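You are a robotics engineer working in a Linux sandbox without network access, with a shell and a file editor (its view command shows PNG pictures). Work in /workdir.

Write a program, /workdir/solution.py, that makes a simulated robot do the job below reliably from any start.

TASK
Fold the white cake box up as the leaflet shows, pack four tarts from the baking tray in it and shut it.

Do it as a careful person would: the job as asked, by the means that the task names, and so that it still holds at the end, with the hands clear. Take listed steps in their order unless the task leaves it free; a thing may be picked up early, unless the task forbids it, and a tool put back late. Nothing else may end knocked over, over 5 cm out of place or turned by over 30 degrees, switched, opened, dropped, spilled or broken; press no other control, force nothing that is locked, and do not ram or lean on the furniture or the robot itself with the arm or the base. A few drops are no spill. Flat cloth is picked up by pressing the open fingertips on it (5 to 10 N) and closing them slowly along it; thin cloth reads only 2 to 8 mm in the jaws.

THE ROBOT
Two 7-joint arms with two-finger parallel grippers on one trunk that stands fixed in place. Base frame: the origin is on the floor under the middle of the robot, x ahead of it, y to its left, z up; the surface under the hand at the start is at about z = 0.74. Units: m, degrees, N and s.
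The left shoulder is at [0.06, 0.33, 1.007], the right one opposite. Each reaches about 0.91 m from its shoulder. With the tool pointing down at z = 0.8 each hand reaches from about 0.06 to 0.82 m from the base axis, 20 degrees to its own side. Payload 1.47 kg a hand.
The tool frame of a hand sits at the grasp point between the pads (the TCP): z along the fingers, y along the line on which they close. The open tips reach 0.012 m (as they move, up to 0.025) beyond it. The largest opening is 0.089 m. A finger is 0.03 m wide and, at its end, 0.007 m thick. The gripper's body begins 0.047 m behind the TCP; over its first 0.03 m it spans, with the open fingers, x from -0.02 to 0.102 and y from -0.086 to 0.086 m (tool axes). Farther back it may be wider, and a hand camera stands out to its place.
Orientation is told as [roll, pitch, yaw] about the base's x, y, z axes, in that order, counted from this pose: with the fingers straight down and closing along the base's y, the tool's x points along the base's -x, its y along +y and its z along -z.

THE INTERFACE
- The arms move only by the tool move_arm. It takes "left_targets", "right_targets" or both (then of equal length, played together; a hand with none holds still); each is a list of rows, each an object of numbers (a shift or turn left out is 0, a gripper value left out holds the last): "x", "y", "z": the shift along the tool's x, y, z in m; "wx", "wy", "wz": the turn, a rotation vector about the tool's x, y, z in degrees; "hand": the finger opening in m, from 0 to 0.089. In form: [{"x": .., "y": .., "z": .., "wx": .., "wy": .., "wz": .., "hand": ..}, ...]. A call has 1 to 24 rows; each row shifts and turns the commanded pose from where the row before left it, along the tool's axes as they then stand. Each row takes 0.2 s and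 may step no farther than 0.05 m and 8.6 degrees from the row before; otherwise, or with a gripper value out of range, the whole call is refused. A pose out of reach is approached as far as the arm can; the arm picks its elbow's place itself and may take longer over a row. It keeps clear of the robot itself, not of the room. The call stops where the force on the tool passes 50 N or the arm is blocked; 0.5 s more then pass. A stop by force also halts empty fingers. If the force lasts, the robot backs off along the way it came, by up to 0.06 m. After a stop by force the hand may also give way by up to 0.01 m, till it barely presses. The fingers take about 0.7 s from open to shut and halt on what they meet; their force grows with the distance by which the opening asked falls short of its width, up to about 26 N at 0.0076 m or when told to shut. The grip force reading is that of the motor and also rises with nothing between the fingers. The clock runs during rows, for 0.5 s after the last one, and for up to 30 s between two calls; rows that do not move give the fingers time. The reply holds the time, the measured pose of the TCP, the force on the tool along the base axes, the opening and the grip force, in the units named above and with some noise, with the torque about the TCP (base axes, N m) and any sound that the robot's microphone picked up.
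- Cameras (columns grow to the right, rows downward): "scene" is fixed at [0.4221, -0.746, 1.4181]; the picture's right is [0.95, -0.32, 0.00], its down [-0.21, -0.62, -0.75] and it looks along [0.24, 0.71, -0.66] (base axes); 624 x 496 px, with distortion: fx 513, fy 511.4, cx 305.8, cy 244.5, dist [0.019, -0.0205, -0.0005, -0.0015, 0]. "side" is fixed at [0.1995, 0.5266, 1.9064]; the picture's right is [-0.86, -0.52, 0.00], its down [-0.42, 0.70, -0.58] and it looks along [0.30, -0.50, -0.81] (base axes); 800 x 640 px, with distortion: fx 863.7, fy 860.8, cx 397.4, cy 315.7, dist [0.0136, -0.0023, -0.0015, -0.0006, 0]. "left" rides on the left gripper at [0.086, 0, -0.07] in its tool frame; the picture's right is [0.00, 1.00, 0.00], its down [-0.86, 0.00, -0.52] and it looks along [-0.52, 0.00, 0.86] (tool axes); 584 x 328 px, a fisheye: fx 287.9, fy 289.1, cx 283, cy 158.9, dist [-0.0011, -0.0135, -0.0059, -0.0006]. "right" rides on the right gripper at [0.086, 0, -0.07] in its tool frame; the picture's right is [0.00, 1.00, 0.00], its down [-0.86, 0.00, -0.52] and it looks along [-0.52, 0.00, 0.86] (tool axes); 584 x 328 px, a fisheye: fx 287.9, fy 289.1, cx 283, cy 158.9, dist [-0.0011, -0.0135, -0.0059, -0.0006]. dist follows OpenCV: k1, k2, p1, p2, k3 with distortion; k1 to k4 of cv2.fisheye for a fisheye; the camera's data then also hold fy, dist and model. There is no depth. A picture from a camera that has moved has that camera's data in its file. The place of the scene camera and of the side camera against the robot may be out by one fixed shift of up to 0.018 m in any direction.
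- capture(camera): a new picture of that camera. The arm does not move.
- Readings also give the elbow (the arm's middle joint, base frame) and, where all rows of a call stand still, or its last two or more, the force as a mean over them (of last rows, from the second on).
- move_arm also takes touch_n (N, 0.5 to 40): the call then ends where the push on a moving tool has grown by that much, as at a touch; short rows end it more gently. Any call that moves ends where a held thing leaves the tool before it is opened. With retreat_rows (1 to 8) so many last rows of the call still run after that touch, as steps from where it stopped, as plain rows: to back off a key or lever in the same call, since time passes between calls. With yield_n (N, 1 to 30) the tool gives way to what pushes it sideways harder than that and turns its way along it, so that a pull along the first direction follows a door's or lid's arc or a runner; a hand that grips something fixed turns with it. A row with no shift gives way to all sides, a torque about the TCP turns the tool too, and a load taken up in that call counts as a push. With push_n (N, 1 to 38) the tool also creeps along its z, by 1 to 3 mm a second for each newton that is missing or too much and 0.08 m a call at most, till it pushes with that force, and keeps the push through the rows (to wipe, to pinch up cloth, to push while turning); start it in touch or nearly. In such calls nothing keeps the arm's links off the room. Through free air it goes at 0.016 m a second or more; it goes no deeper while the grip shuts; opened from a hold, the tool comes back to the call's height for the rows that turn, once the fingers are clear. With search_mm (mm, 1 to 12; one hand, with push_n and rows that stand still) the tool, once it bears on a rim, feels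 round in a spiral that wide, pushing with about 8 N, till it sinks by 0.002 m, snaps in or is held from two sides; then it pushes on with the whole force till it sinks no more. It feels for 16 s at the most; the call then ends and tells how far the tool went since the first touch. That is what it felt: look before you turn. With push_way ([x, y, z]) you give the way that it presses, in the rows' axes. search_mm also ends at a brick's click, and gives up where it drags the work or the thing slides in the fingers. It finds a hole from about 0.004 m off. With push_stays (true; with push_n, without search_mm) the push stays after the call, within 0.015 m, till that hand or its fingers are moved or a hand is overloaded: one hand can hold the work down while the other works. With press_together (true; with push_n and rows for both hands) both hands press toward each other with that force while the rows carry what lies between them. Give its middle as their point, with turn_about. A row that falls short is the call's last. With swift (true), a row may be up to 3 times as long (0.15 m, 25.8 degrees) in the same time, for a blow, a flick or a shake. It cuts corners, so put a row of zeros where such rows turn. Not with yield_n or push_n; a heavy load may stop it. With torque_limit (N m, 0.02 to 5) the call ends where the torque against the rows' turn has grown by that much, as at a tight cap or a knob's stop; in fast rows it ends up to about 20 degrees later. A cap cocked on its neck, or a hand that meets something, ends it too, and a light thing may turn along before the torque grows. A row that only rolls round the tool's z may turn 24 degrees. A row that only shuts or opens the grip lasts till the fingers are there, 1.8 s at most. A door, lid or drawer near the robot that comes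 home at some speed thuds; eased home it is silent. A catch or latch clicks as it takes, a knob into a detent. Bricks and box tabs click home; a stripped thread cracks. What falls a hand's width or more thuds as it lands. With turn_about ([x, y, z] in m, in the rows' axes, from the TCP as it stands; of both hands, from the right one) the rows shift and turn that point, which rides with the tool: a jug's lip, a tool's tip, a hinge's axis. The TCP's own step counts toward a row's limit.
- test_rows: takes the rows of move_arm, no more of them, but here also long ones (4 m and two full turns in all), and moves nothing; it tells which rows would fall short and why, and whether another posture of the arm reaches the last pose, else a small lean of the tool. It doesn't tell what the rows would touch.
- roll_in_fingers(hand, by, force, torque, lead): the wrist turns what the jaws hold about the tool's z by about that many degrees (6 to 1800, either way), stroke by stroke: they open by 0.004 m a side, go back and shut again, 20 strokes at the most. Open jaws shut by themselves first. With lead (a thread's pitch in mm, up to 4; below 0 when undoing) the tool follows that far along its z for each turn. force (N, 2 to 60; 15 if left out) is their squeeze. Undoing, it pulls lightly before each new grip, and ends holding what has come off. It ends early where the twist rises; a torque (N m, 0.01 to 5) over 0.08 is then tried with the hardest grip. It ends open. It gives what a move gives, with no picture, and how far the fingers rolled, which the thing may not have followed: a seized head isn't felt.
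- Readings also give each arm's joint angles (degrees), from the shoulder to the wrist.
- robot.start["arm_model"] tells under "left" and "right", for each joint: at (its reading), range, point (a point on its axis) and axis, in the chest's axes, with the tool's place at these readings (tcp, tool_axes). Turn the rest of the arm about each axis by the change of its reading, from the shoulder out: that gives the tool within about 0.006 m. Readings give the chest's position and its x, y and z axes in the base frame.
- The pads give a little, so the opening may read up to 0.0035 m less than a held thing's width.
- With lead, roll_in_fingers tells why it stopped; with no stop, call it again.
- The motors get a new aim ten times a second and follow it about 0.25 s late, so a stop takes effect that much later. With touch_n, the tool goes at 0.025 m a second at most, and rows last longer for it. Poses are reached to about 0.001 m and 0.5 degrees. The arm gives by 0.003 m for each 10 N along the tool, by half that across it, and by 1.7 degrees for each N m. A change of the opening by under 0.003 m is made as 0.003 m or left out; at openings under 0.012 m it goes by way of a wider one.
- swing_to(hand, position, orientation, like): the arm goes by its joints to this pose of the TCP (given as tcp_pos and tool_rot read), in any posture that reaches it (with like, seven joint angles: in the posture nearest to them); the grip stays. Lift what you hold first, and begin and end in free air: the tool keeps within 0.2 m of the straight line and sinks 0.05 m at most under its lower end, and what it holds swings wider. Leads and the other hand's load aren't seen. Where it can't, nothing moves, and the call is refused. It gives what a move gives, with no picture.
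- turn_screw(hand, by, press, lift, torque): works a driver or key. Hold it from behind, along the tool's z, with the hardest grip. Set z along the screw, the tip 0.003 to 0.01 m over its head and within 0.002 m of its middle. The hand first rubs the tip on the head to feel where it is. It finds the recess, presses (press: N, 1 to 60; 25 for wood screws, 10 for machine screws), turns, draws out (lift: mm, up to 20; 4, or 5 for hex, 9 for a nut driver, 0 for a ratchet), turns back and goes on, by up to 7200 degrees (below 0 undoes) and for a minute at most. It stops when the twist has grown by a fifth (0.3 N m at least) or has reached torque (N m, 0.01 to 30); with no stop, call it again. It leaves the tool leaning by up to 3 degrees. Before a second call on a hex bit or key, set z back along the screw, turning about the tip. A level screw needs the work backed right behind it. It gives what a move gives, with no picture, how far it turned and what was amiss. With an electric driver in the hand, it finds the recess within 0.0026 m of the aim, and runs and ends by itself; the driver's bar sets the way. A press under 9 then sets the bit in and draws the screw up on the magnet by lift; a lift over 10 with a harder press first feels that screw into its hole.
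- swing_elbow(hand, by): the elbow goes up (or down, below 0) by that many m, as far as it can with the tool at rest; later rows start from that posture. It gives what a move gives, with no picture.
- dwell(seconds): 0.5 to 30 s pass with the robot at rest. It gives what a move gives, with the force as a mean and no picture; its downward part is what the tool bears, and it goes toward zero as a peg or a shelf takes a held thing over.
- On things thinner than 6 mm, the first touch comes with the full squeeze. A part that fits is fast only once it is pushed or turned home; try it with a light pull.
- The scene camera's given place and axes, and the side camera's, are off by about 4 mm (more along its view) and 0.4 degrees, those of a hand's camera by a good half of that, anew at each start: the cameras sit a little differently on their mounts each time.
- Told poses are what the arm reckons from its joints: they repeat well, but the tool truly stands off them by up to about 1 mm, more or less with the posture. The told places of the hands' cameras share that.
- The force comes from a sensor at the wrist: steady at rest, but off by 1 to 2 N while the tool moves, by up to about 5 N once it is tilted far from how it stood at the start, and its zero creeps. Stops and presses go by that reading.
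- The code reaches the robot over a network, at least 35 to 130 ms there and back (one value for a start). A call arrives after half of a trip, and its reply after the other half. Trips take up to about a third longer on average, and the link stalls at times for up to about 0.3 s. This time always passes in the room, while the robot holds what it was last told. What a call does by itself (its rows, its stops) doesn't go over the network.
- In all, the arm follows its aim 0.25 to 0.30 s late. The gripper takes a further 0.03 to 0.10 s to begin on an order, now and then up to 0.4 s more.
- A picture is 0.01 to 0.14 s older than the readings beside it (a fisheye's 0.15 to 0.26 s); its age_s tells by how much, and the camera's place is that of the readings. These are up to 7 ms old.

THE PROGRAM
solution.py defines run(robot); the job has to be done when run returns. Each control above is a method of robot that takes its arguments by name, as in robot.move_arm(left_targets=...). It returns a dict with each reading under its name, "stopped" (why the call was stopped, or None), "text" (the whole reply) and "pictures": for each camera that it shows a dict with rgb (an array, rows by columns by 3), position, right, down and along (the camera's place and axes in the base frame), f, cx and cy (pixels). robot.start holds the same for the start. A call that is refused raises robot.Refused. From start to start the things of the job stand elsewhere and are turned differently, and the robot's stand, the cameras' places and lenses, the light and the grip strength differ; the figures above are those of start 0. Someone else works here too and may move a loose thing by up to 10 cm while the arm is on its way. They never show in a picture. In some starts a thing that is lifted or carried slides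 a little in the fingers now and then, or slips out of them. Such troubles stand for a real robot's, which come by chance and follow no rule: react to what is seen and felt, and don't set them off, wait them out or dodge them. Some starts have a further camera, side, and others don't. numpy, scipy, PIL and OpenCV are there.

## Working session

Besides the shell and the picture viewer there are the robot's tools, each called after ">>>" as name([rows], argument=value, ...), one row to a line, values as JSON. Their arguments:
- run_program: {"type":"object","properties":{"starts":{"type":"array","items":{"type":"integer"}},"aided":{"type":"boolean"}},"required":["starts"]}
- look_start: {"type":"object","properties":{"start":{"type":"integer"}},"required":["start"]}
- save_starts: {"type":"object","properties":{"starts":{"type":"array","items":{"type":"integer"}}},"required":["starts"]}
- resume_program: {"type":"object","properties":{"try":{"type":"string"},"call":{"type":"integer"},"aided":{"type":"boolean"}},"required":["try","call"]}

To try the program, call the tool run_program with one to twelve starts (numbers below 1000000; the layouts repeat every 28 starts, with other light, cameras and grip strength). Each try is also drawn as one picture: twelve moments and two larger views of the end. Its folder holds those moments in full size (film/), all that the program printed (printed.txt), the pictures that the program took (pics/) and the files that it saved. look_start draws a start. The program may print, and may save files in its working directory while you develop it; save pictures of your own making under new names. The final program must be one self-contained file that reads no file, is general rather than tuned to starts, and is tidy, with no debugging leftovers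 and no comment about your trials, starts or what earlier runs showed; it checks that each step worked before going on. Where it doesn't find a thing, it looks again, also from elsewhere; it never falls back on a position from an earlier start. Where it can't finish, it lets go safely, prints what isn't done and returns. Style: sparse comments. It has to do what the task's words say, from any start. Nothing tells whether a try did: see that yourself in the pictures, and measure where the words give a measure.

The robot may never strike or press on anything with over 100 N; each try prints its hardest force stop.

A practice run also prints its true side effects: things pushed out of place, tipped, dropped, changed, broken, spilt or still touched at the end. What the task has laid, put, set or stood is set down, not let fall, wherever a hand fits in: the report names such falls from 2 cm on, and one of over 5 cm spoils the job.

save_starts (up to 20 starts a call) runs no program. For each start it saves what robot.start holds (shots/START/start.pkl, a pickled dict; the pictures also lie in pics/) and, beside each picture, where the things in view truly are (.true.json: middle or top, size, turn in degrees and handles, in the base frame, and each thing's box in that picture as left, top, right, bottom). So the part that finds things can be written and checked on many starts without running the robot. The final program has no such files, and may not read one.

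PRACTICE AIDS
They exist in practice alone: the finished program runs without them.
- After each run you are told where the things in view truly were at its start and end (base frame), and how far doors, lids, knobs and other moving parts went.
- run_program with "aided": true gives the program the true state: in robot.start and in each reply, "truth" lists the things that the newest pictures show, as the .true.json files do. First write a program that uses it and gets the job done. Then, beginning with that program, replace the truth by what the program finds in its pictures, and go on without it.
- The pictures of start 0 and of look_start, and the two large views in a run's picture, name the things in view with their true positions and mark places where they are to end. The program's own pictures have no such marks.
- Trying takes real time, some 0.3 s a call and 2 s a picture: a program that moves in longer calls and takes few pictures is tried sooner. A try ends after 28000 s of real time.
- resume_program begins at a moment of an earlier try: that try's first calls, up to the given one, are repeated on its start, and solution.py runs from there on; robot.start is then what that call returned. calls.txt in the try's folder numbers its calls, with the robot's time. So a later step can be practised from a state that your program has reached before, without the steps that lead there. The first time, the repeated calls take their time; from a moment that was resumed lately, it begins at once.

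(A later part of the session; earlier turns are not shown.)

```bash
cd /workdir && sed -n 960,1410p solution.py
```

```text
        arms.fly({LEFT: [finger(106, 80, 20), finger(102, 36, 20)]}, 25)
        # The finger waits under the wall's edge, since the ears push the wall down as the sides rise.
        arms.move({LEFT: [finger(80, 46, 20)]}, 6)
        self.square_sides()
        path = ((61, 63, 20), (34, 78, 15), (8, 85, 5), (-12, 78), (-26, 63), (-40, 46), (-40, 30), (-31, 18))
        arms.move({LEFT: [finger(*p) for p in path]}, 6)
        arms.move({LEFT: [finger(-42, 20), finger(-54, 50, 5)]}, 6)
        arms.fly({LEFT: [finger(-50, 115, 10), finger(70, 105, 25, 66)]}, 25)
        self.sight.expect(dict.fromkeys(FRONT_CORNERS, 91))
        self.sight.expect(SPRUNG_FRONT, 12)
        self.sight.track(guesses=[DROPPED_FRONT])
        if self.sight.state['top'] < 20:
            raise Failure('the front wall slipped off the finger')

    def wall_jaws(self, *place):
        """The left hand astride the front wall, so far along it that the right hand has room, too."""
        return self.front_finger(*place).shifted(-35 * self.box.axes[:, 0])

    def squeeze_front(self):
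        arms, jaws = self.arms, self.wall_jaws
        arms.fly({LEFT: [jaws(85, 70, 42, 37), jaws(66, 34, 42, 37)]}, 25)
        for p in ((35, 30, 42, 37), (15, 34, 42, 37), (1.4, 36, 42, 37), (1.4, 36, 20, 37), (1.4, 33, 0, 37),
                  (1.4, 19, 0, 32)):
            arms.move({LEFT: [jaws(*p)]}, 5, still=1)
            if arms.opening(LEFT) > 42:
                raise Failure('the inner wall is caught by its edge')
        # Sides that lean inward would catch under the wall's top and keep the tabs out of their slots.
        self.rise(RIGHT)
        for p in ((3, 9, -5, 25), (3, 11, -5, 20)):
            arms.move({LEFT: [jaws(*p)]}, 5, still=1)
        for _ in range(3):
            for p in ((1.4, 12, 0, 16), (1.4, 13, 5, 12), (1.4, 13, 8, 8)):
                arms.move({LEFT: [jaws(*p)]}, 5, still=1)
            arms.move({LEFT: [jaws(-4, 13)]}, still=4)
            thickness = arms.opening(LEFT)
            if thickness < 12:
                break
            arms.move({LEFT: [jaws(3, 13, 0, thickness + 6), jaws(3, 9, -5, thickness + 6)]}, 5, still=1)
        if not 7 < thickness < 14:
            raise Failure('the front wall did not roll over')

    def sink_tabs(self):
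        """Bears on the squeezed wall with the other hand, so that its tabs sink in as the squeeze ends."""
        arms = self.arms
        path = [self.over_box(110, CLEAR, 90)]
        path += [Pose(self.box.world(tip), self.box.attitude(90, lean, 20))
                 for tip, lean in (((55, 10, 85), 12), ((72, -60, 80), 27), ((66, -EAR_Y, 62), 29))]
        arms.fly({RIGHT: path[1:]}, 25)
        arms.touch(RIGHT, -16 * UP)
        arms.push(RIGHT, 16, -UP, arms.relief(RIGHT, 16), still=3, push_stays=True)
        arms.move({LEFT: [self.wall_jaws(11, 13, 0, 30)]}, still=3)
        self.sight.expect(LOCKED_FRONT, 1)
        self.rise(LEFT)
        arms.fly({RIGHT: path[::-1]}, 25)

    def find_front(self):
        """Finds out what has become of the front wall, and raises it if it has dropped."""
        sight = self.sight
        sight.expect({**SPRUNG_FRONT, **dict.fromkeys(FRONT_CORNERS, 72)}, 8)
        self.locate({'front': (0, 92)}, [DROPPED_FRONT, {'inner': 57}, LOCKED_FRONT])
        seen = {name: sight.state[name] for name in LOCKED_FRONT}
        sight.expect(seen if seen['front'] < 80 else LOCKED_FRONT)
        if seen['front'] < 30:
            self.raise_front()

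    def lock_front(self):
        arms, finger = self.arms, self.front_finger
        if self.front_moved:
            self.find_front()
        self.place_blank(3)
        self.approach(lambda: {LEFT: finger(100, 105, 20), RIGHT: self.over_box(88, CLEAR, 90).opened(WIDE)})
        if self.sight.state['front'] < 80:
            self.front_moved, arms.clicks = True, 0
            self.roll_front()
            self.squeeze_front()
            self.sink_tabs()
        for force in (30, 33, 36):
            self.stand(left=finger(-3, CLEAR))
            self.check_folds(['front'], 89, 80, 92)
            arms.fly({LEFT: [finger(-3, CLEAR), finger(-3, 52)]}, 20)
            arms.touch(LEFT, -12 * UP)
            arms.push(LEFT, force, -UP, arms.relief(LEFT, force), 1, still=6)
            self.rise(LEFT)
            if arms.clicks >= 2:
                break
            arms.fly({LEFT: [finger(11, CLEAR, 0, 30)]})
            self.check_folds(['front'], 89, 80, 92)
            self.pinch(LEFT, finger(11, 8, 0, 30), 10)
            arms.move({LEFT: [finger(11, 8, 0, 30)]}, still=1)
        self.rise(*HANDS, height=110)
        self.check_folds(['front'], 89, 84, 92)
        if arms.clicks < 2:
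            raise Failure('the tabs did not click home')
        self.sight.expect({'front': 89.5}, 0.5)

    def fold_back(self):
        """Takes the tray by its front wall, slides it to the packing place and tips it onto its back wall."""
        arms = self.arms

        def grip(frame, z=14):
            return Pose(frame.world([0, -EAR_Y, z]), frame.attitude(180))

        self.stand(left=self.parked(LEFT))
        self.approach(lambda: {RIGHT: grip(self.box, 110).opened(40)}, 110)
        self.pinch(RIGHT, grip(self.box).opened(40), 10)
        start, goal = self.box, self.free_place(458, -112, (0, 0, 0), 210)
        if not arms.move({RIGHT: [grip(start).toward(grip(goal), 0.5), grip(goal)]}, 15, carrying=True):
            raise Failure('the box slipped out of the fingers')
        self.sight.state.update(x=goal.origin[0], y=goal.origin[1], yaw=goal.yaw)
        self.sight.expect({'back': 28})
        arc = grip(goal).arc(goal.world([0, HALF_Y, 0]), goal.axes[:, 0], -90)
        if not arms.move({RIGHT: arc + arc[::-1] + [grip(goal)]}, carrying=True):
            raise Failure('the box slipped out of the fingers')
        arms.move({RIGHT: [grip(goal).opened(40)]})
        self.stand(150, right=Pose(goal.world([-60, 130, 200]), goal.attitude(180)))
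        self.check_folds(['back'], 28, 18, 60)

    @property
    def lid_slope(self):
        return self.sight.state['back'] + self.sight.state['lid']

    def on_lid(self, x, along):
        """A point on the open lid, measured from the back crease."""
        return self.lid_point(x, along - WALL, 0, self.sight.state['back'], self.sight.state['lid'])

    def lid_point(self, x, along, depth, back, lid):
        """A point measured from the lid's hinge, with back wall and lid folded by these angles."""
        slope = back + lid
        y = HALF_Y + WALL * cos(back) + along * cos(slope) - depth * sin(slope)
        z = CARD / 2 + WALL * sin(back) + along * sin(slope) + depth * cos(slope)
        return self.box.world([x, y, z])

    def bend(self, grip, pivot, axis, angle, back):
        """Pinches a panel of the lid and turns it about its crease."""
        arms = self.arms
        arms.fly({RIGHT: [grip.shifted(-back * grip.axes[:, 2])]})
        arc = self.pinch(RIGHT, grip, CARD).arc(pivot, axis, angle)
        arms.move({RIGHT: arc})
        arms.move({RIGHT: [arc[-5], arc[-9], arc[-9].opened(26)]})
        arms.fly({RIGHT: [arms.aim[RIGHT].shifted(-back * arms.aim[RIGHT].axes[:, 2])]})

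    def fold_lid_edges(self):
        state = self.sight.state
        self.approach(lambda: {LEFT: self.holder(LEFT, 0, -35),
                               RIGHT: Pose(self.box.world([-60, 200, 220]), self.box.attitude(180))},
                      loose={'back': (9, 60)})
        self.hold_down(LEFT, 20)
        self.sight.track()
        axes = self.box.attitude(180, 90 - self.lid_slope, 90)
        self.arms.fly({RIGHT: [Pose(self.on_lid(0, 290) + 60 * UP, axes, 60)]})
        for side in SIDES:
            if state['wing', side] < 25:
                self.bend(Pose(self.on_lid(side * (WING_X + 24), 168), axes, 60),
                          self.on_lid(side * WING_X, 168), axes[:, 2], side * 100, 100)
                self.sight.expect({('wing', side): 49})
        if state['flap'] < 25:
            self.bend(Pose(self.on_lid(0, 216), axes, 70), self.on_lid(0, 206), self.box.axes[:, 0], 105, 55)
            self.sight.expect({'flap': 52})
        self.rise(LEFT)
        self.stand(200, right=self.over_box(250, 200, 90))
        self.check_folds(['flap', *WINGS], 50, 25, 75)

    def crease_wings(self):
        """Presses the wings flat on the lid, so that they spring back no farther than upright."""
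        arms = self.arms

        def holder(y, z):
            return Pose(self.box.world([0, y, z]), self.box.attitude(180, 20, -90))

        def pose(side, out, z):
            axes = turn(self.box.axes[:, 0], -15) @ self.box.attitude(90, 10, 90 - 90 * side)
            return Pose(self.box.world([side * (WING_X + out), 252, z + 4]), axes)

        self.approach(lambda: {LEFT: holder(150, 125), RIGHT: pose(1, 55, 190)}, 125, {'back': (0, 60)})
        _, y, z = self.box.local(self.on_lid(0, 103))
        arms.fly({LEFT: [holder(y - 8, z + 20)]}, 20)
        arms.move({LEFT: [holder(y, z + 4), holder(188, z / 2 + 8), holder(190, 13)]}, 8)
        self.hold_down(LEFT, 24)
        for side in SIDES:
            arms.fly({RIGHT: [pose(side, 50, 75), pose(side, 45, 15)]}, 25)
            arms.move({RIGHT: [pose(side, *p) for p in ((25, 16), (5, 20), (-10, 21), (-23, 16))]}, 6)
            arms.push(RIGHT, 11, -UP, still=10)
            arms.fly({RIGHT: [pose(side, -15, 34), pose(side, 0, 75)]}, 12)
        arms.fly({RIGHT: [pose(-1, 55, 75), pose(-1, 55, 200)]})
        arms.move({LEFT: [holder(188, z / 2 + 20), holder(y, z + 20), holder(y - 15, z + 45)]}, 6)
        self.stand(150, left=self.over_box(0, 170, 180))
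        self.sight.expect(dict.fromkeys(WINGS, 91))
        self.locate({'back': (0, 60)})
        self.check_folds(WINGS, 91, 76)
        self.sight.expect(dict.fromkeys(WINGS, 91), 1)


class Packer(Folder):
    """Packing the tarts and shutting the lid."""

    def __init__(self, robot):
        super().__init__(robot)
        self.blocked_bearings = []
        self.filled = set()
        self.lid_moved = False

    def tart_grip(self, tart):
        """The most room that the open fingers can have beside this tart, the camera's bearing and the axes."""

        def room(camera):
            corners = Frame(tart, camera).world([(x, y, 0) for x in (-15, 0, 15) for y in (-38, 38)])
            gaps = [distance(c, other) - TART / 2 for c in corners for other in self.tarts
                    if distance(other, tart) > 20]
            gaps += [abs(max(abs(self.box.local(c)[:2])) - HALF_X) - 4
                     if self.in_box(c) == self.in_box(tart) else -9 for c in corners]
            blocked = sum(cos(camera - other) ** 4 for other in self.blocked_bearings)
            return min(8, *gaps) - abs(camera - 225) / 100 - lean * abs(sin(camera - toward)) / 2 - 6 * blocked

        lean = np.clip((distance(tart, SHOULDER[LEFT]) - 690) / 4, 0, 28)
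        toward = bearing(SHOULDER[LEFT] - tart)
        camera = max(range(150, 316, 15), key=room)
        return room(camera), camera, attitude(camera, lean, toward)

    def holds_tart(self):
        view, pose = self.sight.views([LEFT])[0], self.arms.measured(LEFT)
        spots = table_grid(pose.tip + 8 * UP, 6, 2.5)
        red, _, blue = np.median(lookup(view.rgb, view.project(self.sight.state, spots)), axis=(0, 1)) + 20
        return red > 1.4 * blue

    def take_tart(self, surveyed):
        """Grips a tart gently and gives the grip, or None if the tart has moved or can't be got at."""
        arms = self.arms
        _, camera, axes = self.tart_grip(surveyed)
        self.stand(left=Pose(surveyed + CLEAR * UP, axes, 66))
        arms.fly({LEFT: [Pose(surveyed + 50 * UP, axes, 66)]}, 15)
        seen = self.see_tarts()
        if not near(surveyed, seen, 40):
            self.empty_places.append(surveyed)
        if not near(surveyed, seen, 9):
            return None
        tart = min(seen, key=lambda t: distance(t, surveyed))
        grip = Pose(tart + 13 * UP, axes, 66)
        arms.fly({LEFT: [grip.shifted(22 * UP)]}, 15)
        arms.move({LEFT: [grip]}, 3, touch_n=3.5)
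        if arms.aim[LEFT].tip[2] > grip.tip[2] + 3:
            self.blocked_bearings.append(camera)
            return None
        self.blocked_bearings.clear()
        arms.move({LEFT: [grip.opened(width) for width in (58, 52, TART_GRIP)]}, still=2)
        grip = grip.opened(TART_GRIP)
        for _ in range(3):
            arms.rest(1)
            if arms.opening(LEFT) < TART_GRIP + 2.5:
                break
            arms.move({LEFT: [grip]}, still=2)
        arms.aim[LEFT] = arms.aim[LEFT].opened(TART_GRIP)
        return grip

    def lower_tart(self, seat):
        """Tells whether the tart came down to its seat."""
        arms = self.arms
        above = seat.shifted(54 * UP)
        path = [arms.aim[LEFT].shifted(UP * (above.tip[2] - arms.aim[LEFT].tip[2])), above, seat.shifted(30 * UP)]
        arms.move({LEFT: path}, 14)
        arms.move({LEFT: [seat]}, 4, touch_n=3)
        return arms.aim[LEFT].tip[2] < seat.tip[2] + 10

    def move_tart(self, tart, slot):
        arms = self.arms
        _, camera, axes = self.tart_grip(tart)

        def held(point):
            return Pose(self.box.world(point), self.box.attitude(45) @ attitude(camera).T @ axes, TART_GRIP)

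        grip = self.take_tart(tart)
        if grip is None:
            return
        if self.box.local(tart)[1] < GATE + 10:
            path = [grip.shifted(19 * UP), held([slot[0], GATE, 32]), held([slot[0], GATE, 66])]
        else:
            path = [grip.shifted(53 * UP)]
        arms.move({LEFT: path}, 14)
        if self.holds_tart():
            if self.sight.track(span=130) and self.lower_tart(held(slot + 12.3 * UP)):
                self.filled.add(slot)
            else:
                self.lower_tart(grip)
        arms.move({LEFT: [arms.aim[LEFT].opened(60)]}, still=1)
        self.rise(LEFT, height=90)

    def packed_tarts(self):
        """The tarts in the box, seen from further sides while some are missing."""
        packed = []
        for camera in (45, 0, -45):
            spot = [25 * cos(camera), 25 * sin(camera) - 12, 135]
            self.approach(lambda: {LEFT: Pose(self.box.world(spot), self.box.attitude(camera), 66)})
            packed += [tart for tart in self.see_tarts() if self.in_box(tart) and not near(tart, packed, 35)]
            if len(packed) >= len(self.filled):
                break
        return packed

    def pack(self):
        self.empty_places.clear()
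        self.stand(150, right=Pose(self.box.world([-60, 215, 230]), self.box.attitude(180)))
        for _ in range(10):
            packed = self.packed_tarts()
            free = [slot for slot in SLOTS if not near(self.box.world(slot), packed, 11)]
            astray = [tart for tart in packed if not near(tart, self.box.world(SLOTS), 11)]
            if not free:
                return
            if astray:
                self.tarts = packed
                self.move_tart(astray[0], min(free, key=lambda s: distance(self.box.world(s), astray[0])))
                continue
            self.survey_tarts(len(free))
            if not self.tarts:
                raise Failure('no further tart is to be seen')
            gate = self.box.world([free[0][0], GATE, 0])
            self.move_tart(min(self.tarts, key=lambda t: (self.tart_grip(t)[0] < 2, distance(t, gate))), free[0])
        raise Failure('the tarts do not come to stand in their places')

    def lid_pusher(self, back, lid, along=138.0):
        """The right hand behind the lid; a low lid rests with its end on the fingers' side."""
        axes = self.box.attitude(90, 30, 90)
        gap = (LID_LENGTH - along) * np.tan(np.radians(max(0, 60 - back - lid)))
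        corner = self.lid_point(0, along, -CARD / 2 - gap, back, lid)
        corner -= axes[:, 2] * max(0, self.table + 24 - corner[2]) / cos(30)
        return Pose(corner + 15 * axes[:, 0], axes)

    def flap_guide(self, lid, flap, depth=20.0, above=0.0, push=0.0):
        """The left hand astride the flap's crease, one finger on the lid and one on the flap."""
        on_lid = self.lid_point(0, LID_LENGTH - 30, -CARD / 2, 90, lid)
        on_flap = self.lid_point(0, LID_LENGTH + depth * cos(flap) + CARD / 2 * sin(flap),
                                 depth * sin(flap) - CARD / 2 * cos(flap), 90, lid)
        span = (on_lid - on_flap) @ self.box.axes
        axes = self.box.attitude(180, bearing(span[1:]), -90)
        middle = (on_lid + on_flap) / 2 - above * axes[:, 2] + push * self.box.axes[:, 1]
        return Pose(middle, axes, np.linalg.norm(span))

    def back_stop(self, y, z=28.0, lean=0.0):
        axes = self.box.attitude(90, lean, 90)
        return Pose(self.box.world([0, y, z]) + 15 * axes[:, 0], axes)

    def swing_lid(self):
        """Pushes the lid over till its wings have entered the box."""
        arms, pusher = self.arms, self.lid_pusher

        def holder(ahead, z):
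            return Pose(self.box.world([0, -EAR_Y - ahead, z]), self.box.attitude(180, 30, -90))

        def behind(y, z):
            return pusher(self.sight.state['back'], self.sight.state['lid']).shifted(self.box.axes @ [0, y, z])

        self.approach(lambda: {LEFT: holder(0, 110), RIGHT: behind(60, 130)}, 135)
        arms.fly({LEFT: [holder(0, 56)], RIGHT: [behind(45, 0)]}, 25)
        arms.touch(LEFT, -15 * UP)
        arms.push(LEFT, 10, -UP, still=3, push_stays=True)
        path = ((15, 0), (30, 0), (45, 1), (60, 3), (72, 8), (82, 12), (89, 18, 130), (90, 28, 115), (90, 40, 95))
        arms.move({RIGHT: [behind(0, 0), *(pusher(*p) for p in path if p[0] + p[1] > self.lid_slope)]}, 10)
        arms.fly({LEFT: [holder(10, 66), holder(70, 86), holder(70, 175)]}, 25)
        arms.move({RIGHT: [pusher(90, 50, 80), pusher(90, 60, 70)]}, 6)
        self.sight.expect({'back': 90.5}, 1)
        self.sight.expect({'lid': 58})
        self.sight.track({'lid': (45, 70)})

    def tuck_flap(self):
        """Bends the flap in and leads it down behind the front wall while the other hand backs the box."""
        arms, guide, stop = self.arms, self.flap_guide, self.back_stop
        arms.fly({LEFT: [guide(60, 46, above=55), guide(60, 46, above=25)]}, 25)
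        arms.move({LEFT: [guide(66, 46)]}, 5)
        arms.fly({RIGHT: [arms.aim[RIGHT].shifted(self.box.axes @ [0, 20, 20]), stop(110, 70, 10), stop(100)]}, 25)
        arms.move({RIGHT: [stop(88)]}, 4)
        for lid, flap, push in ((68, 65, 1), (69, 80, 2), (70, 92, 3), (72, 102, 4), (77, 102, 4), (83, 102, 4)):
            arms.move({LEFT: [guide(lid, flap, push=push)], RIGHT: [stop(88 - push)]}, 4)
        for lid, flap, depth, push in ((84, 90, 17, 3), (85, 60, 15, 1), (87, 20, 15, 0)):
            arms.move({LEFT: [guide(lid, flap, depth, push=push)], RIGHT: [stop(86)]}, 4)
        arms.fly({RIGHT: [stop(120, 60)]}, 15)

    def check_lid(self):
        """Tells whether the lid lies shut; if not, finds how far it has sprung open."""
        sight, loose = self.sight, {'lid': (0, 93), 'back': (0, 90)}
        shut = {'back': 87, 'lid': 93}
        self.stand(260, left=self.over_box(-90, 260, 0), right=self.over_box(100, 260, 180))
        if not sight.track(loose, guesses=[shut, {'back': 43, 'lid': 40}, {'back': 40, 'lid': 10}]):
            self.locate(loose)
        if self.lid_slope < 150:
            return False
        self.stand(left=self.over_box(-110, 130, 0), right=self.over_box(80, 130, 180))
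        sight.expect({**shut, 'flap': 87}, 0.5)
        as_shut = sight.track()
        sight.expect(shut)
        at_best = sight.track(loose)
        self.rise(*HANDS, height=240)
        return as_shut > max(0, at_best - 0.05) or (at_best > 0 and self.lid_slope > 177)

    def shut_lid(self):
        arms = self.arms
        if self.lid_moved and self.check_lid():
            return
        self.lid_moved = True
        if self.lid_slope < 150:
            self.swing_lid()
            self.tuck_flap()
        else:
            self.stand(130, right=self.over_box(200, 200, 90), left=self.flap_guide(90.5, 0, 7, above=85))
        arms.move({LEFT: [self.flap_guide(90.5, 0, 7)]}, 4, touch_n=10)
        arms.push(LEFT, 10, -UP, still=6)
        arms.fly({LEFT: [arms.aim[LEFT].shifted(self.box.axes @ [0, -10, 40]),
                         arms.aim[LEFT].shifted(self.box.axes @ [0, -70, 70])]}, 10)
        arms.rest(3)
        if not self.check_lid():
            raise Failure('the lid does not lie shut')


def steps_of(job):
    return [
        ('find the blank', job.look_around),
        ('lay the blank ready', job.calibrate),
        ('fold up the first side', lambda: job.fold_side(1)),
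        ('fold up the second side', lambda: job.fold_side(-1)),
        ('fold in the front ears', lambda: job.fold_ears(-1)),
        ('fold in the back ears', lambda: job.fold_ears(1)),
        ('fold up the front wall', job.raise_front),
        ('roll the front wall over and lock it', job.lock_front),
        ('fold up the back wall', job.fold_back),
        ('fold the wings and the flap', job.fold_lid_edges),
        ('crease the wings', job.crease_wings),
        ('pack four tarts', job.pack),
        ('shut the lid', job.shut_lid),
    ]


def attempt(job, name, step, troubles):
    for _ in range(4):
        try:
            step()
            return True
        except troubles as trouble:
            print(f'Trouble with "{name}": {trouble}.')
        try:
            job.let_go()
        except troubles as trouble:
            print(f'Trouble with letting go: {trouble}.')
    return False


def run(robot):
    job = Packer(robot)
    steps = steps_of(job)
    for index, (name, step) in enumerate(steps):
        if not attempt(job, name, step, (Failure, robot.Refused)):
            print('Not done: ' + '; '.join(name for name, _ in steps[index:]) + '.')
            return
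    print('The box is folded, holds four tarts and is shut.')
```

```bash
cd /workdir && ./M @074_start5020 424 425 426 && cp v/m.png v/m0.png && ./M @074_start5023 445 447 449 451 454 461 471 473 475 478 485 495 && sed -n 1,75p runs/074_start5023/calls.txt | cut -c1-220
```

```text
1 1.1 s dwell
2 4.0 s move_arm
3 4.8 s move_arm
4 5.6 s move_arm
5 7.5 s swing_to
6 14.1 s swing_to
7 14.2 s capture
8 14.3 s capture
9 17.8 s move_arm
10 17.9 s capture
11 23.4 s move_arm
12 24.3 s move_arm
13 29.7 s move_arm
14 33.0 s move_arm
15 33.1 s capture
16 33.2 s capture
17 35.8 s move_arm
18 41.4 s move_arm
19 44.6 s move_arm
20 44.7 s capture
21 44.8 s capture
22 47.8 s move_arm
23 48.6 s move_arm
24 49.5 s move_arm
25 50.7 s move_arm
26 51.5 s move_arm
27 52.8 s move_arm
28 55.1 s swing_to
29 57.0 s swing_to
30 63.3 s move_arm
31 64.1 s move_arm
32 69.6 s move_arm
33 72.8 s move_arm
34 72.9 s capture
35 73.0 s capture
36 75.6 s move_arm
37 81.0 s move_arm
38 84.3 s move_arm
39 84.4 s capture
40 84.5 s capture
41 87.5 s move_arm
42 88.3 s move_arm
43 89.2 s move_arm
44 90.4 s move_arm
45 91.3 s move_arm
46 92.5 s move_arm
47 94.8 s swing_to
48 95.8 s swing_to
49 101.4 s move_arm
50 102.2 s move_arm
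51 107.8 s move_arm
52 111.1 s move_arm
53 111.2 s capture
54 111.3 s capture
55 113.4 s move_arm
56 116.0 s move_arm
57 117.6 s move_arm
58 123.1 s move_arm
59 124.3 s move_arm
60 126.2 s move_arm
61 127.2 s move_arm
62 127.3 s capture
63 127.4 s capture
64 130.8 s move_arm
65 130.9 s capture
66 131.0 s capture
67 132.8 s move_arm
68 135.4 s move_arm
69 137.8 s move_arm
70 139.4 s move_arm
71 141.5 s move_arm
72 143.3 s move_arm
73 144.4 s move_arm
74 144.5 s capture
75 144.6 s capture
```

View /workdir/v/m0.png

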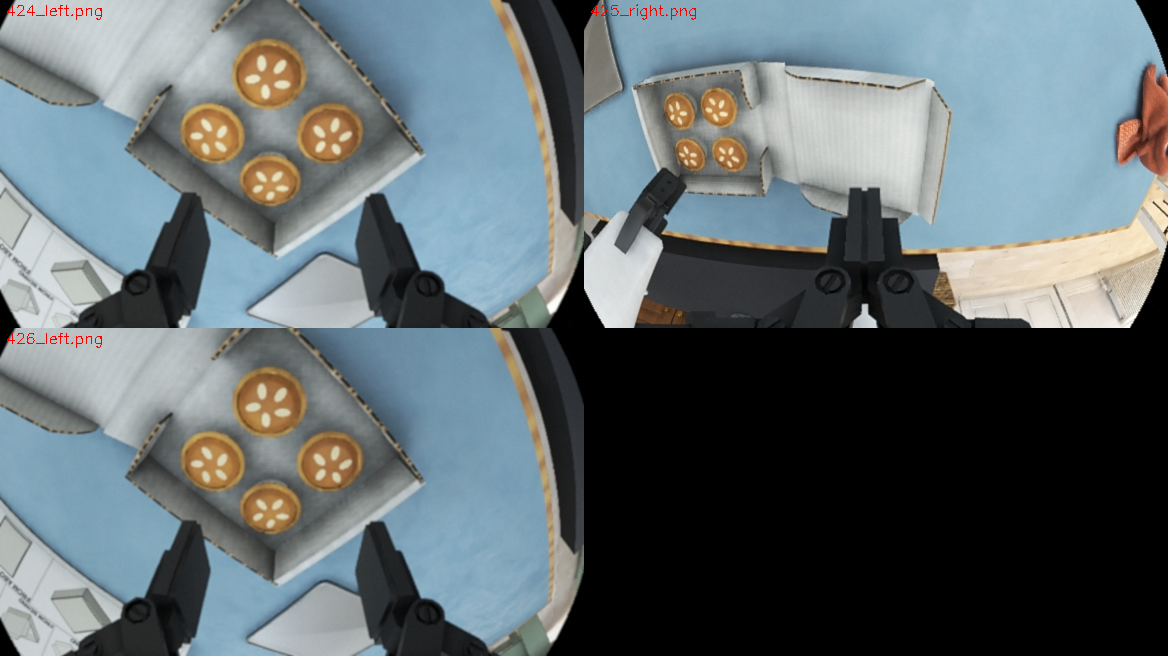

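View /workdir/v/m.png

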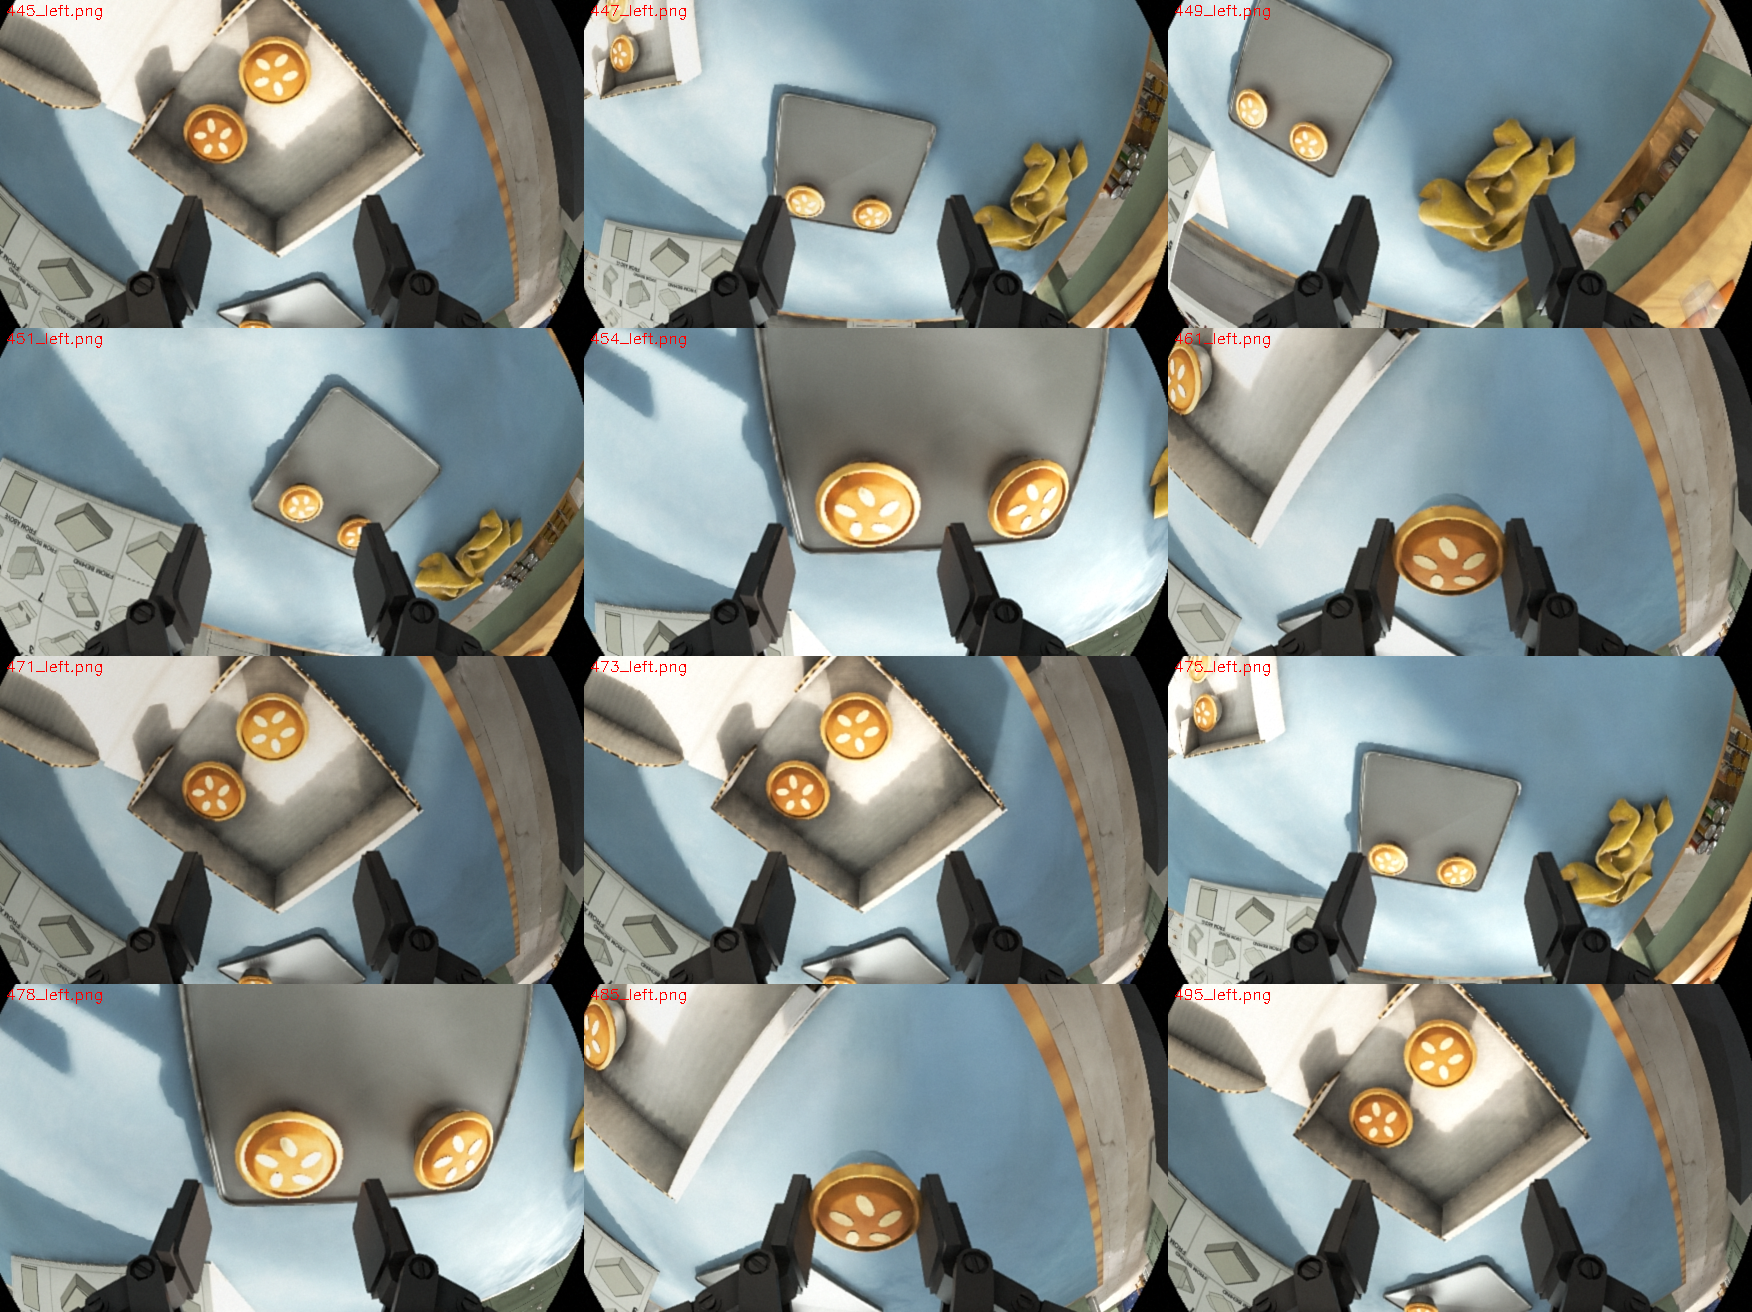

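```bash
cd /workdir && cat src/dev.py; cat mk; cat e.py; ls; sed -n 400,470p runs/074_start5023/calls.txt | tr '\n' ';'
```

```text
import builtins, pickle, traceback
_LOG = open('log.txt', 'w')
def log(*a):
    builtins.print(*a, file=_LOG, flush=True)
print = log
class Spy:
    def __init__(s, robot):
        s._r = robot; s.T = {}; s.fresh = []; s.n = 0; s.start = robot.start; s.Refused = robot.Refused; s.tarts = []; s.t = 0
        s.eat(robot.start)
    def eat(s, r):
        T = r.get('truth') or []
        s.t = r.get('time', s.t)
        s.tarts = [t for t in T if t['name'] == 'tart'] or s.tarts
        for t in T:
            n = t['name'].replace('white cake box', '').strip() or 'box'
            s.T[n] = t; s.fresh.append(n)
    def __getattr__(s, name):
        f = getattr(s._r, name)
        def call(**kw):
            r = f(**kw); s.n += 1
            if name != 'capture': s.fresh = []
            s.eat(r)
            if name != 'capture':
                for l in r['text'].split('\n'):
                    if not l.startswith(('left_', 'right_', 'chest', 'time')) and 'joints allow' not in l and 'changed by as much' not in l and 'stops so far' not in l and 'touch' not in l:
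                        log('   !', s.n, l[:150].replace('; the commanded pose is now the measured one', ''))
            return r
        return call
SPY = None
_f = lambda v, k='%.1f': '(' + ','.join(k % x for x in v) + ')'
def note(tag, job, *more):
    a = job.arms; B = job.box; s = SPY
    st = ''
    if 'box' in s.fresh:
        b = s.T['box']; d = B.local(1000 * np.array(b['centre']))
        st = 'box' + _f([*d[:2], wrap(b['yaw'] - B.yaw)] + ([b['tilt']] if b['tilt'] > 1 else []), '%.0f') + ' '
    for n in sorted(set(s.fresh)):
        if 'now' in s.T[n] and abs(s.T[n]['now'] - note.last.get(n, 0)) > 1.5:
            note.last[n] = s.T[n]['now']; st += f"{''.join(w[0] for w in n.split())}={s.T[n]['now']:.0f} "
    hs = []
    for h in HANDS:
        p = a.measured(h).tip; F = a.force(h)
        q = note.hand.get(h)
        if q is None or np.linalg.norm(p - q[0]) > 2.5 or np.linalg.norm(F - q[1]) > 4:
            hs.append(f"{h[0].upper()}{_f(B.local(p), '%.0f')}F{_f(B.axes.T @ F, '%.0f')}" + ('w%.1f' % a.opening(h) if a.opening(h) > 0.5 else ''))
            note.hand[h] = (p, F)
    log(s.n, tag, *hs, st, *more)
note.last = {}; note.hand = {}
_NAMES = {'front': 'front wall', 'top': 'wall top', 'inner': 'inner wall', 'back': 'back wall', 'lid': 'lid', 'flap': 'lid flap'}
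for _s, _w in ((1, 'right '), (-1, 'left ')):
    _NAMES.update({('side', _s): _w + 'side', ('front ear', _s): _w + 'front ear', ('back ear', _s): _w + 'back ear', ('wing', _s): _w + 'lid wing'})
FITS = []
def note_fit(sight, views, state, q):
    s = SPY; t = ''
    if 'box' in s.fresh:
        b = s.T['box']; d = Frame([state['x'], state['y'], state['z'] + 1.4], state['yaw']).local(1000 * np.array(b['centre']))
        t = 'err' + _f([*d, wrap(b['yaw'] - state['yaw'])])
    for k, n in _NAMES.items():
        bad = n in s.fresh and abs(state[k] - s.T[n]['now']) > 5
        if bad or abs(state[k] - note_fit.last.get(k, 0)) > 3:
            note_fit.last[k] = state[k]
            t += f" {''.join(w[0] for w in n.split())}~{state[k]:.0f}" + (f"/{s.T[n]['now']:.0f}" if n in s.fresh else '')
    log(s.n, '  fit q%.2f' % q, _f([state['x'], state['y'], state['yaw']], '%.0f'), t)
    FITS.append((s.n, dict(state), [(v.hand, np.array(v.lens['position']), np.packbits(v.hidden)) for v in views], dict(sight.slack)))
    pickle.dump(FITS, open('fits.pkl', 'wb'))
note_fit.last = {}
STEPS = []
def note_step(job, name):
    log('==', SPY.n, '%.0fs' % SPY.t, name)
    STEPS.append((SPY.n, name, {k: float(v) for k, v in job.sight.state.items()}, dict(job.sight.slack), [t.tolist() for t in job.tarts], job.arms.clicks, {k: float(v) for k, v in job.sight.expected.items()}))
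    pickle.dump(STEPS, open('steps.pkl', 'wb'))
class Stop(Exception): pass
def note_trouble(job):
    note('trouble', job); SPY.capture(camera='scene')
    note_trouble.n += 1
    if note_trouble.n >= MAX_TROUBLE: raise Stop
note_trouble.n = 0
def run(robot):
    global SPY
    SPY = Spy(robot)
    if RESUME: SPY.n = RESUME[0]
    job = Packer(SPY)
    steps = steps_of(job)
    if RESUME:
        job.sight.state, job.sight.slack = RESUME[2], RESUME[3]; job.tarts = [np.array(t) for t in RESUME[4]]; job.arms.clicks = RESUME[5]; job.sight.expected = RESUME[6] if RESUME[6:] else {}
        steps = steps[[n for n, _ in steps].index(RESUME[1]):]
    try:
        for name, step in steps:
            if UNTIL and UNTIL in name: note_step(job, name); break
            if not attempt(job, name, step, (Failure, robot.Refused)):
                log('NOT DONE', name); return
        else: log('DONE', '%.0fs' % SPY.t)
    except Stop: pass
    except Exception: log(traceback.format_exc())
#!/usr/bin/env python3
"""mk [final] | [from=RUN:step-words[:k]] [until=words] [trouble=n]"""
import sys,glob,pickle,re,py_compile,os
os.chdir('/workdir')
a=dict(x.split('=') if '=' in x else (x,1) for x in sys.argv[1:])
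s='\n\n\n'.join(open(f).read().strip('\n') for f in sorted(glob.glob('src/[a-z]_*.py')))+'\n'
if 'final' in a:
    s=re.sub(r'(?m)^ *note(_\w+)?\(.*\n','',s)
else:
    R=None
    if 'from' in a:
        run,words,*k=a['from'].split(':'); d=glob.glob(f'runs/{run}*')[0]
        R=[x for x in pickle.load(open(d+'/steps.pkl','rb')) if words in x[1]][int(k[0]) if k else 0]; print(d[5:],R[0])
    s+=f"\n\nRESUME = {R!r}\nUNTIL = {a.get('until')!r}\nMAX_TROUBLE = {a.get('trouble',99)}\n"+open('src/dev.py').read()
open('solution.py','w').write(s); py_compile.compile('solution.py',doraise=True)
def sub(f,a,b,n=1):
    f='/workdir/src/'+f; s=open(f).read(); assert s.count(a)>=1,(f,a); assert n!=1 or s.count(a)==1,('many',f,a); open(f,'w').write(s.replace(a,b))
def between(f,a,b,new):
    f='/workdir/src/'+f; s=open(f).read(); i=s.index(a); j=s.index(b,i); open(f,'w').write(s[:i]+new+s[j:])
L
M
O
__pycache__
cam.py
e.py
final_059.py
final_062.py
final_073.py
force1.py
gap.py
lay.py
lay2.py
lib0.py
mk
mock.py
old_job.py
pics
probe.py
runs
shots
solution.py
src
src_040
src_057
src_059
src_062
src_063
src_073
start0
t1.out
t1.py
t2.py
t3.py
t4.py
truth.py
tt.py
v
vt.py
400 676.9 s move_arm;401 677.0 s capture;402 679.8 s move_arm;403 679.9 s capture;404 682.2 s move_arm;405 683.4 s move_arm;406 683.5 s capture;407 684.9 s move_arm;408 687.1 s move_arm;409 688.9 s move_arm;410 690.4 s dwell;411 695.9 s move_arm;412 697.1 s move_arm;413 697.2 s capture;414 697.3 s capture;415 697.5 s capture;416 703.5 s move_arm;417 704.3 s move_arm;418 706.5 s move_arm;419 707.6 s move_arm;420 709.2 s move_arm;421 712.2 s move_arm;422 712.3 s capture;423 712.4 s capture;424 712.6 s capture;425 715.4 s move_arm;426 715.5 s capture;427 717.9 s move_arm;428 719.2 s move_arm;429 719.3 s capture;430 720.6 s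 move_arm;431 722.8 s move_arm;432 724.6 s move_arm;433 726.2 s dwell;434 731.7 s move_arm;435 732.9 s move_arm;436 733.0 s capture;437 733.1 s capture;438 733.2 s capture;439 739.2 s move_arm;440 740.1 s move_arm;441 742.3 s move_arm;442 743.4 s move_arm;443 745.0 s move_arm;444 747.9 s move_arm;445 748.0 s capture;446 748.0 s capture;447 748.2 s capture;448 751.0 s move_arm;449 751.1 s capture;450 753.4 s move_arm;451 754.7 s move_arm;452 754.8 s capture;453 756.1 s move_arm;454 758.3 s move_arm;455 760.2 s move_arm;456 761.8 s dwell;457 767.2 s move_arm;458 768.5 s move_arm;459 768.5 s capture;460 768.7 s capture;461 768.8 s capture;462 774.8 s move_arm;463 775.7 s move_arm;464 778.0 s move_arm;465 779.0 s move_arm;466 780.7 s move_arm;467 783.5 s move_arm;468 783.6 s capture;469 783.7 s capture;470 783.9 s capture;
```

```bash
cd /workdir && ./mk && grep -n "note" src/[a-h]_*.py | wc -l
```

```text
48
```

>>> run_program(starts=[5023], aided=true)

```text
start 5023: the program ran to its end; ended at 740 s after 451 calls; force stops 0; side effects: none; picture: runs/075_start5023/film.png
truly, at the start (base frame, m): white cake box middle [0.667, -0.175, 0.746], turned -170.0 degrees; tart middle [0.718, 0.1, 0.761], turned 67.0 degrees; white cake box inside top [0.667, -0.177, 0.747], turned -170.0 degrees; tart middle [0.65, 0.208, 0.761], turned 27.0 degrees; tart middle [0.631, 0.12, 0.761], turned -13.0 degrees; tart middle [0.738, 0.188, 0.761], turned 107.0 degrees; white cake box right front ear middle [0.546, -0.086, 0.746], turned to -0.0 degrees (shut 90.0, open 0.0); white cake box right side middle [0.566, -0.194, 0.746], turned to 0.0 degrees (shut 90.0, open 0.0); white cake box front wall middle [0.647, -0.069, 0.746], turned to -0.0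 degrees (shut 90.0, open 0.0); white cake box wall top middle [0.643, -0.045, 0.746], turned to -0.0 degrees (shut 90.0, open 0.0); white cake box inner wall middle [0.638, -0.02, 0.746], turned to 0.0 degrees (shut 90.0, open 0.0); white cake box right back ear middle [0.586, -0.3, 0.746], turned to 0.0 degrees (shut 90.0, open 0.0); white cake box back wall middle [0.687, -0.282, 0.746], turned to -0.0 degrees (shut 90.0, open 0.0); white cake box left front ear middle [0.748, -0.048, 0.746], turned to -0.0 degrees (shut 90.0, open 0.0); white cake box left side middle [0.769, -0.157, 0.746], turned to 0.0 degrees (shut 90.0, open 0.0); white cake box right lid wing middle [0.614, -0.403, 0.746], turned to 0.0 degrees (shut 90.0, open 0.0)
truly, at the end (base frame, m): white cake box middle [0.457, -0.1, 0.746], turned 180.0 degrees; tart middle [0.415, -0.135, 0.76], turned -12.0 degrees; white cake box inside top [0.457, -0.102, 0.747], turned 180.0 degrees; tart middle [0.49, -0.136, 0.76], turned 26.0 degrees; tart middle [0.422, -0.069, 0.76], turned 126.0 degrees; tart middle [0.492, -0.07, 0.76], turned 106.0 degrees; white cake box wall top middle [0.457, -0.017, 0.789], turned to 90.8 degrees (shut 90.0, open 0.0); white cake box lid middle [0.457, -0.107, 0.788], turned to 93.0 degrees (shut 90.0, open 0.0); white cake box lid flap middle [0.457, -0.025, 0.771], turned to 86.4 degrees (shut 90.0, open 0.0); white cake box back wall middle [0.456, -0.188, 0.767], turned to 87.1 degrees (shut 90.0, open 0.0); white cake box front wall middle [0.457, -0.013, 0.767], turned to 89.3 degrees (shut 90.0, open 0.0); white cake box inner wall middle [0.457, -0.021, 0.767], turned to 88.3 degrees (shut 90.0, open 0.0); white cake box right back ear middle [0.399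, -0.184, 0.767], turned to 89.3 degrees (shut 90.0, open 0.0); white cake box left back ear middle [0.514, -0.184, 0.767], turned to 89.3 degrees (shut 90.0, open 0.0); white cake box right front ear middle [0.403, -0.017, 0.767], turned to 89.5 degrees (shut 90.0, open 0.0); white cake box left front ear middle [0.512, -0.017, 0.767], turned to 89.5 degrees (shut 90.0, open 0.0)
truly, parts that move: white cake box right front ear turns from 90 (shut) to 0 (open) degrees: -0 at the start, -7.4 to 145.7 on the way, 89.5 at the end; white cake box right side turns from 90 (shut) to 0 (open) degrees: 0 at the start, 0 to 138.1 on the way, 89.5 at the end; white cake box front wall turns from 90 (shut) to 0 (open) degrees: -0 at the start, -0 to 90.6 on the way, 89.3 at the end; white cake box wall top turns from 90 (shut) to 0 (open) degrees: -0 at the start, -0 to 98.7 on the way, 90.8 at the end; white cake box inner wall turns from 90 (shut) to 0 (open) degrees: 0 at the start, 0 to 108.5 on the way, 88.3 at the end; white cake box right back ear turns from 90 (shut) to 0 (open) degrees: 0 at the start, -7.4 to 171.2 on the way, 89.3 at the end; white cake box back wall turns from 90 (shut) to 0 (open) degrees: -0 at the start, -2.1 to 90.6 on the way, 87.1 at the end; white cake box left front ear turns from 90 (shut) to 0 (open) degrees: -0 at the start, -0.7 to 145 on the way, 89.5 at the end
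```

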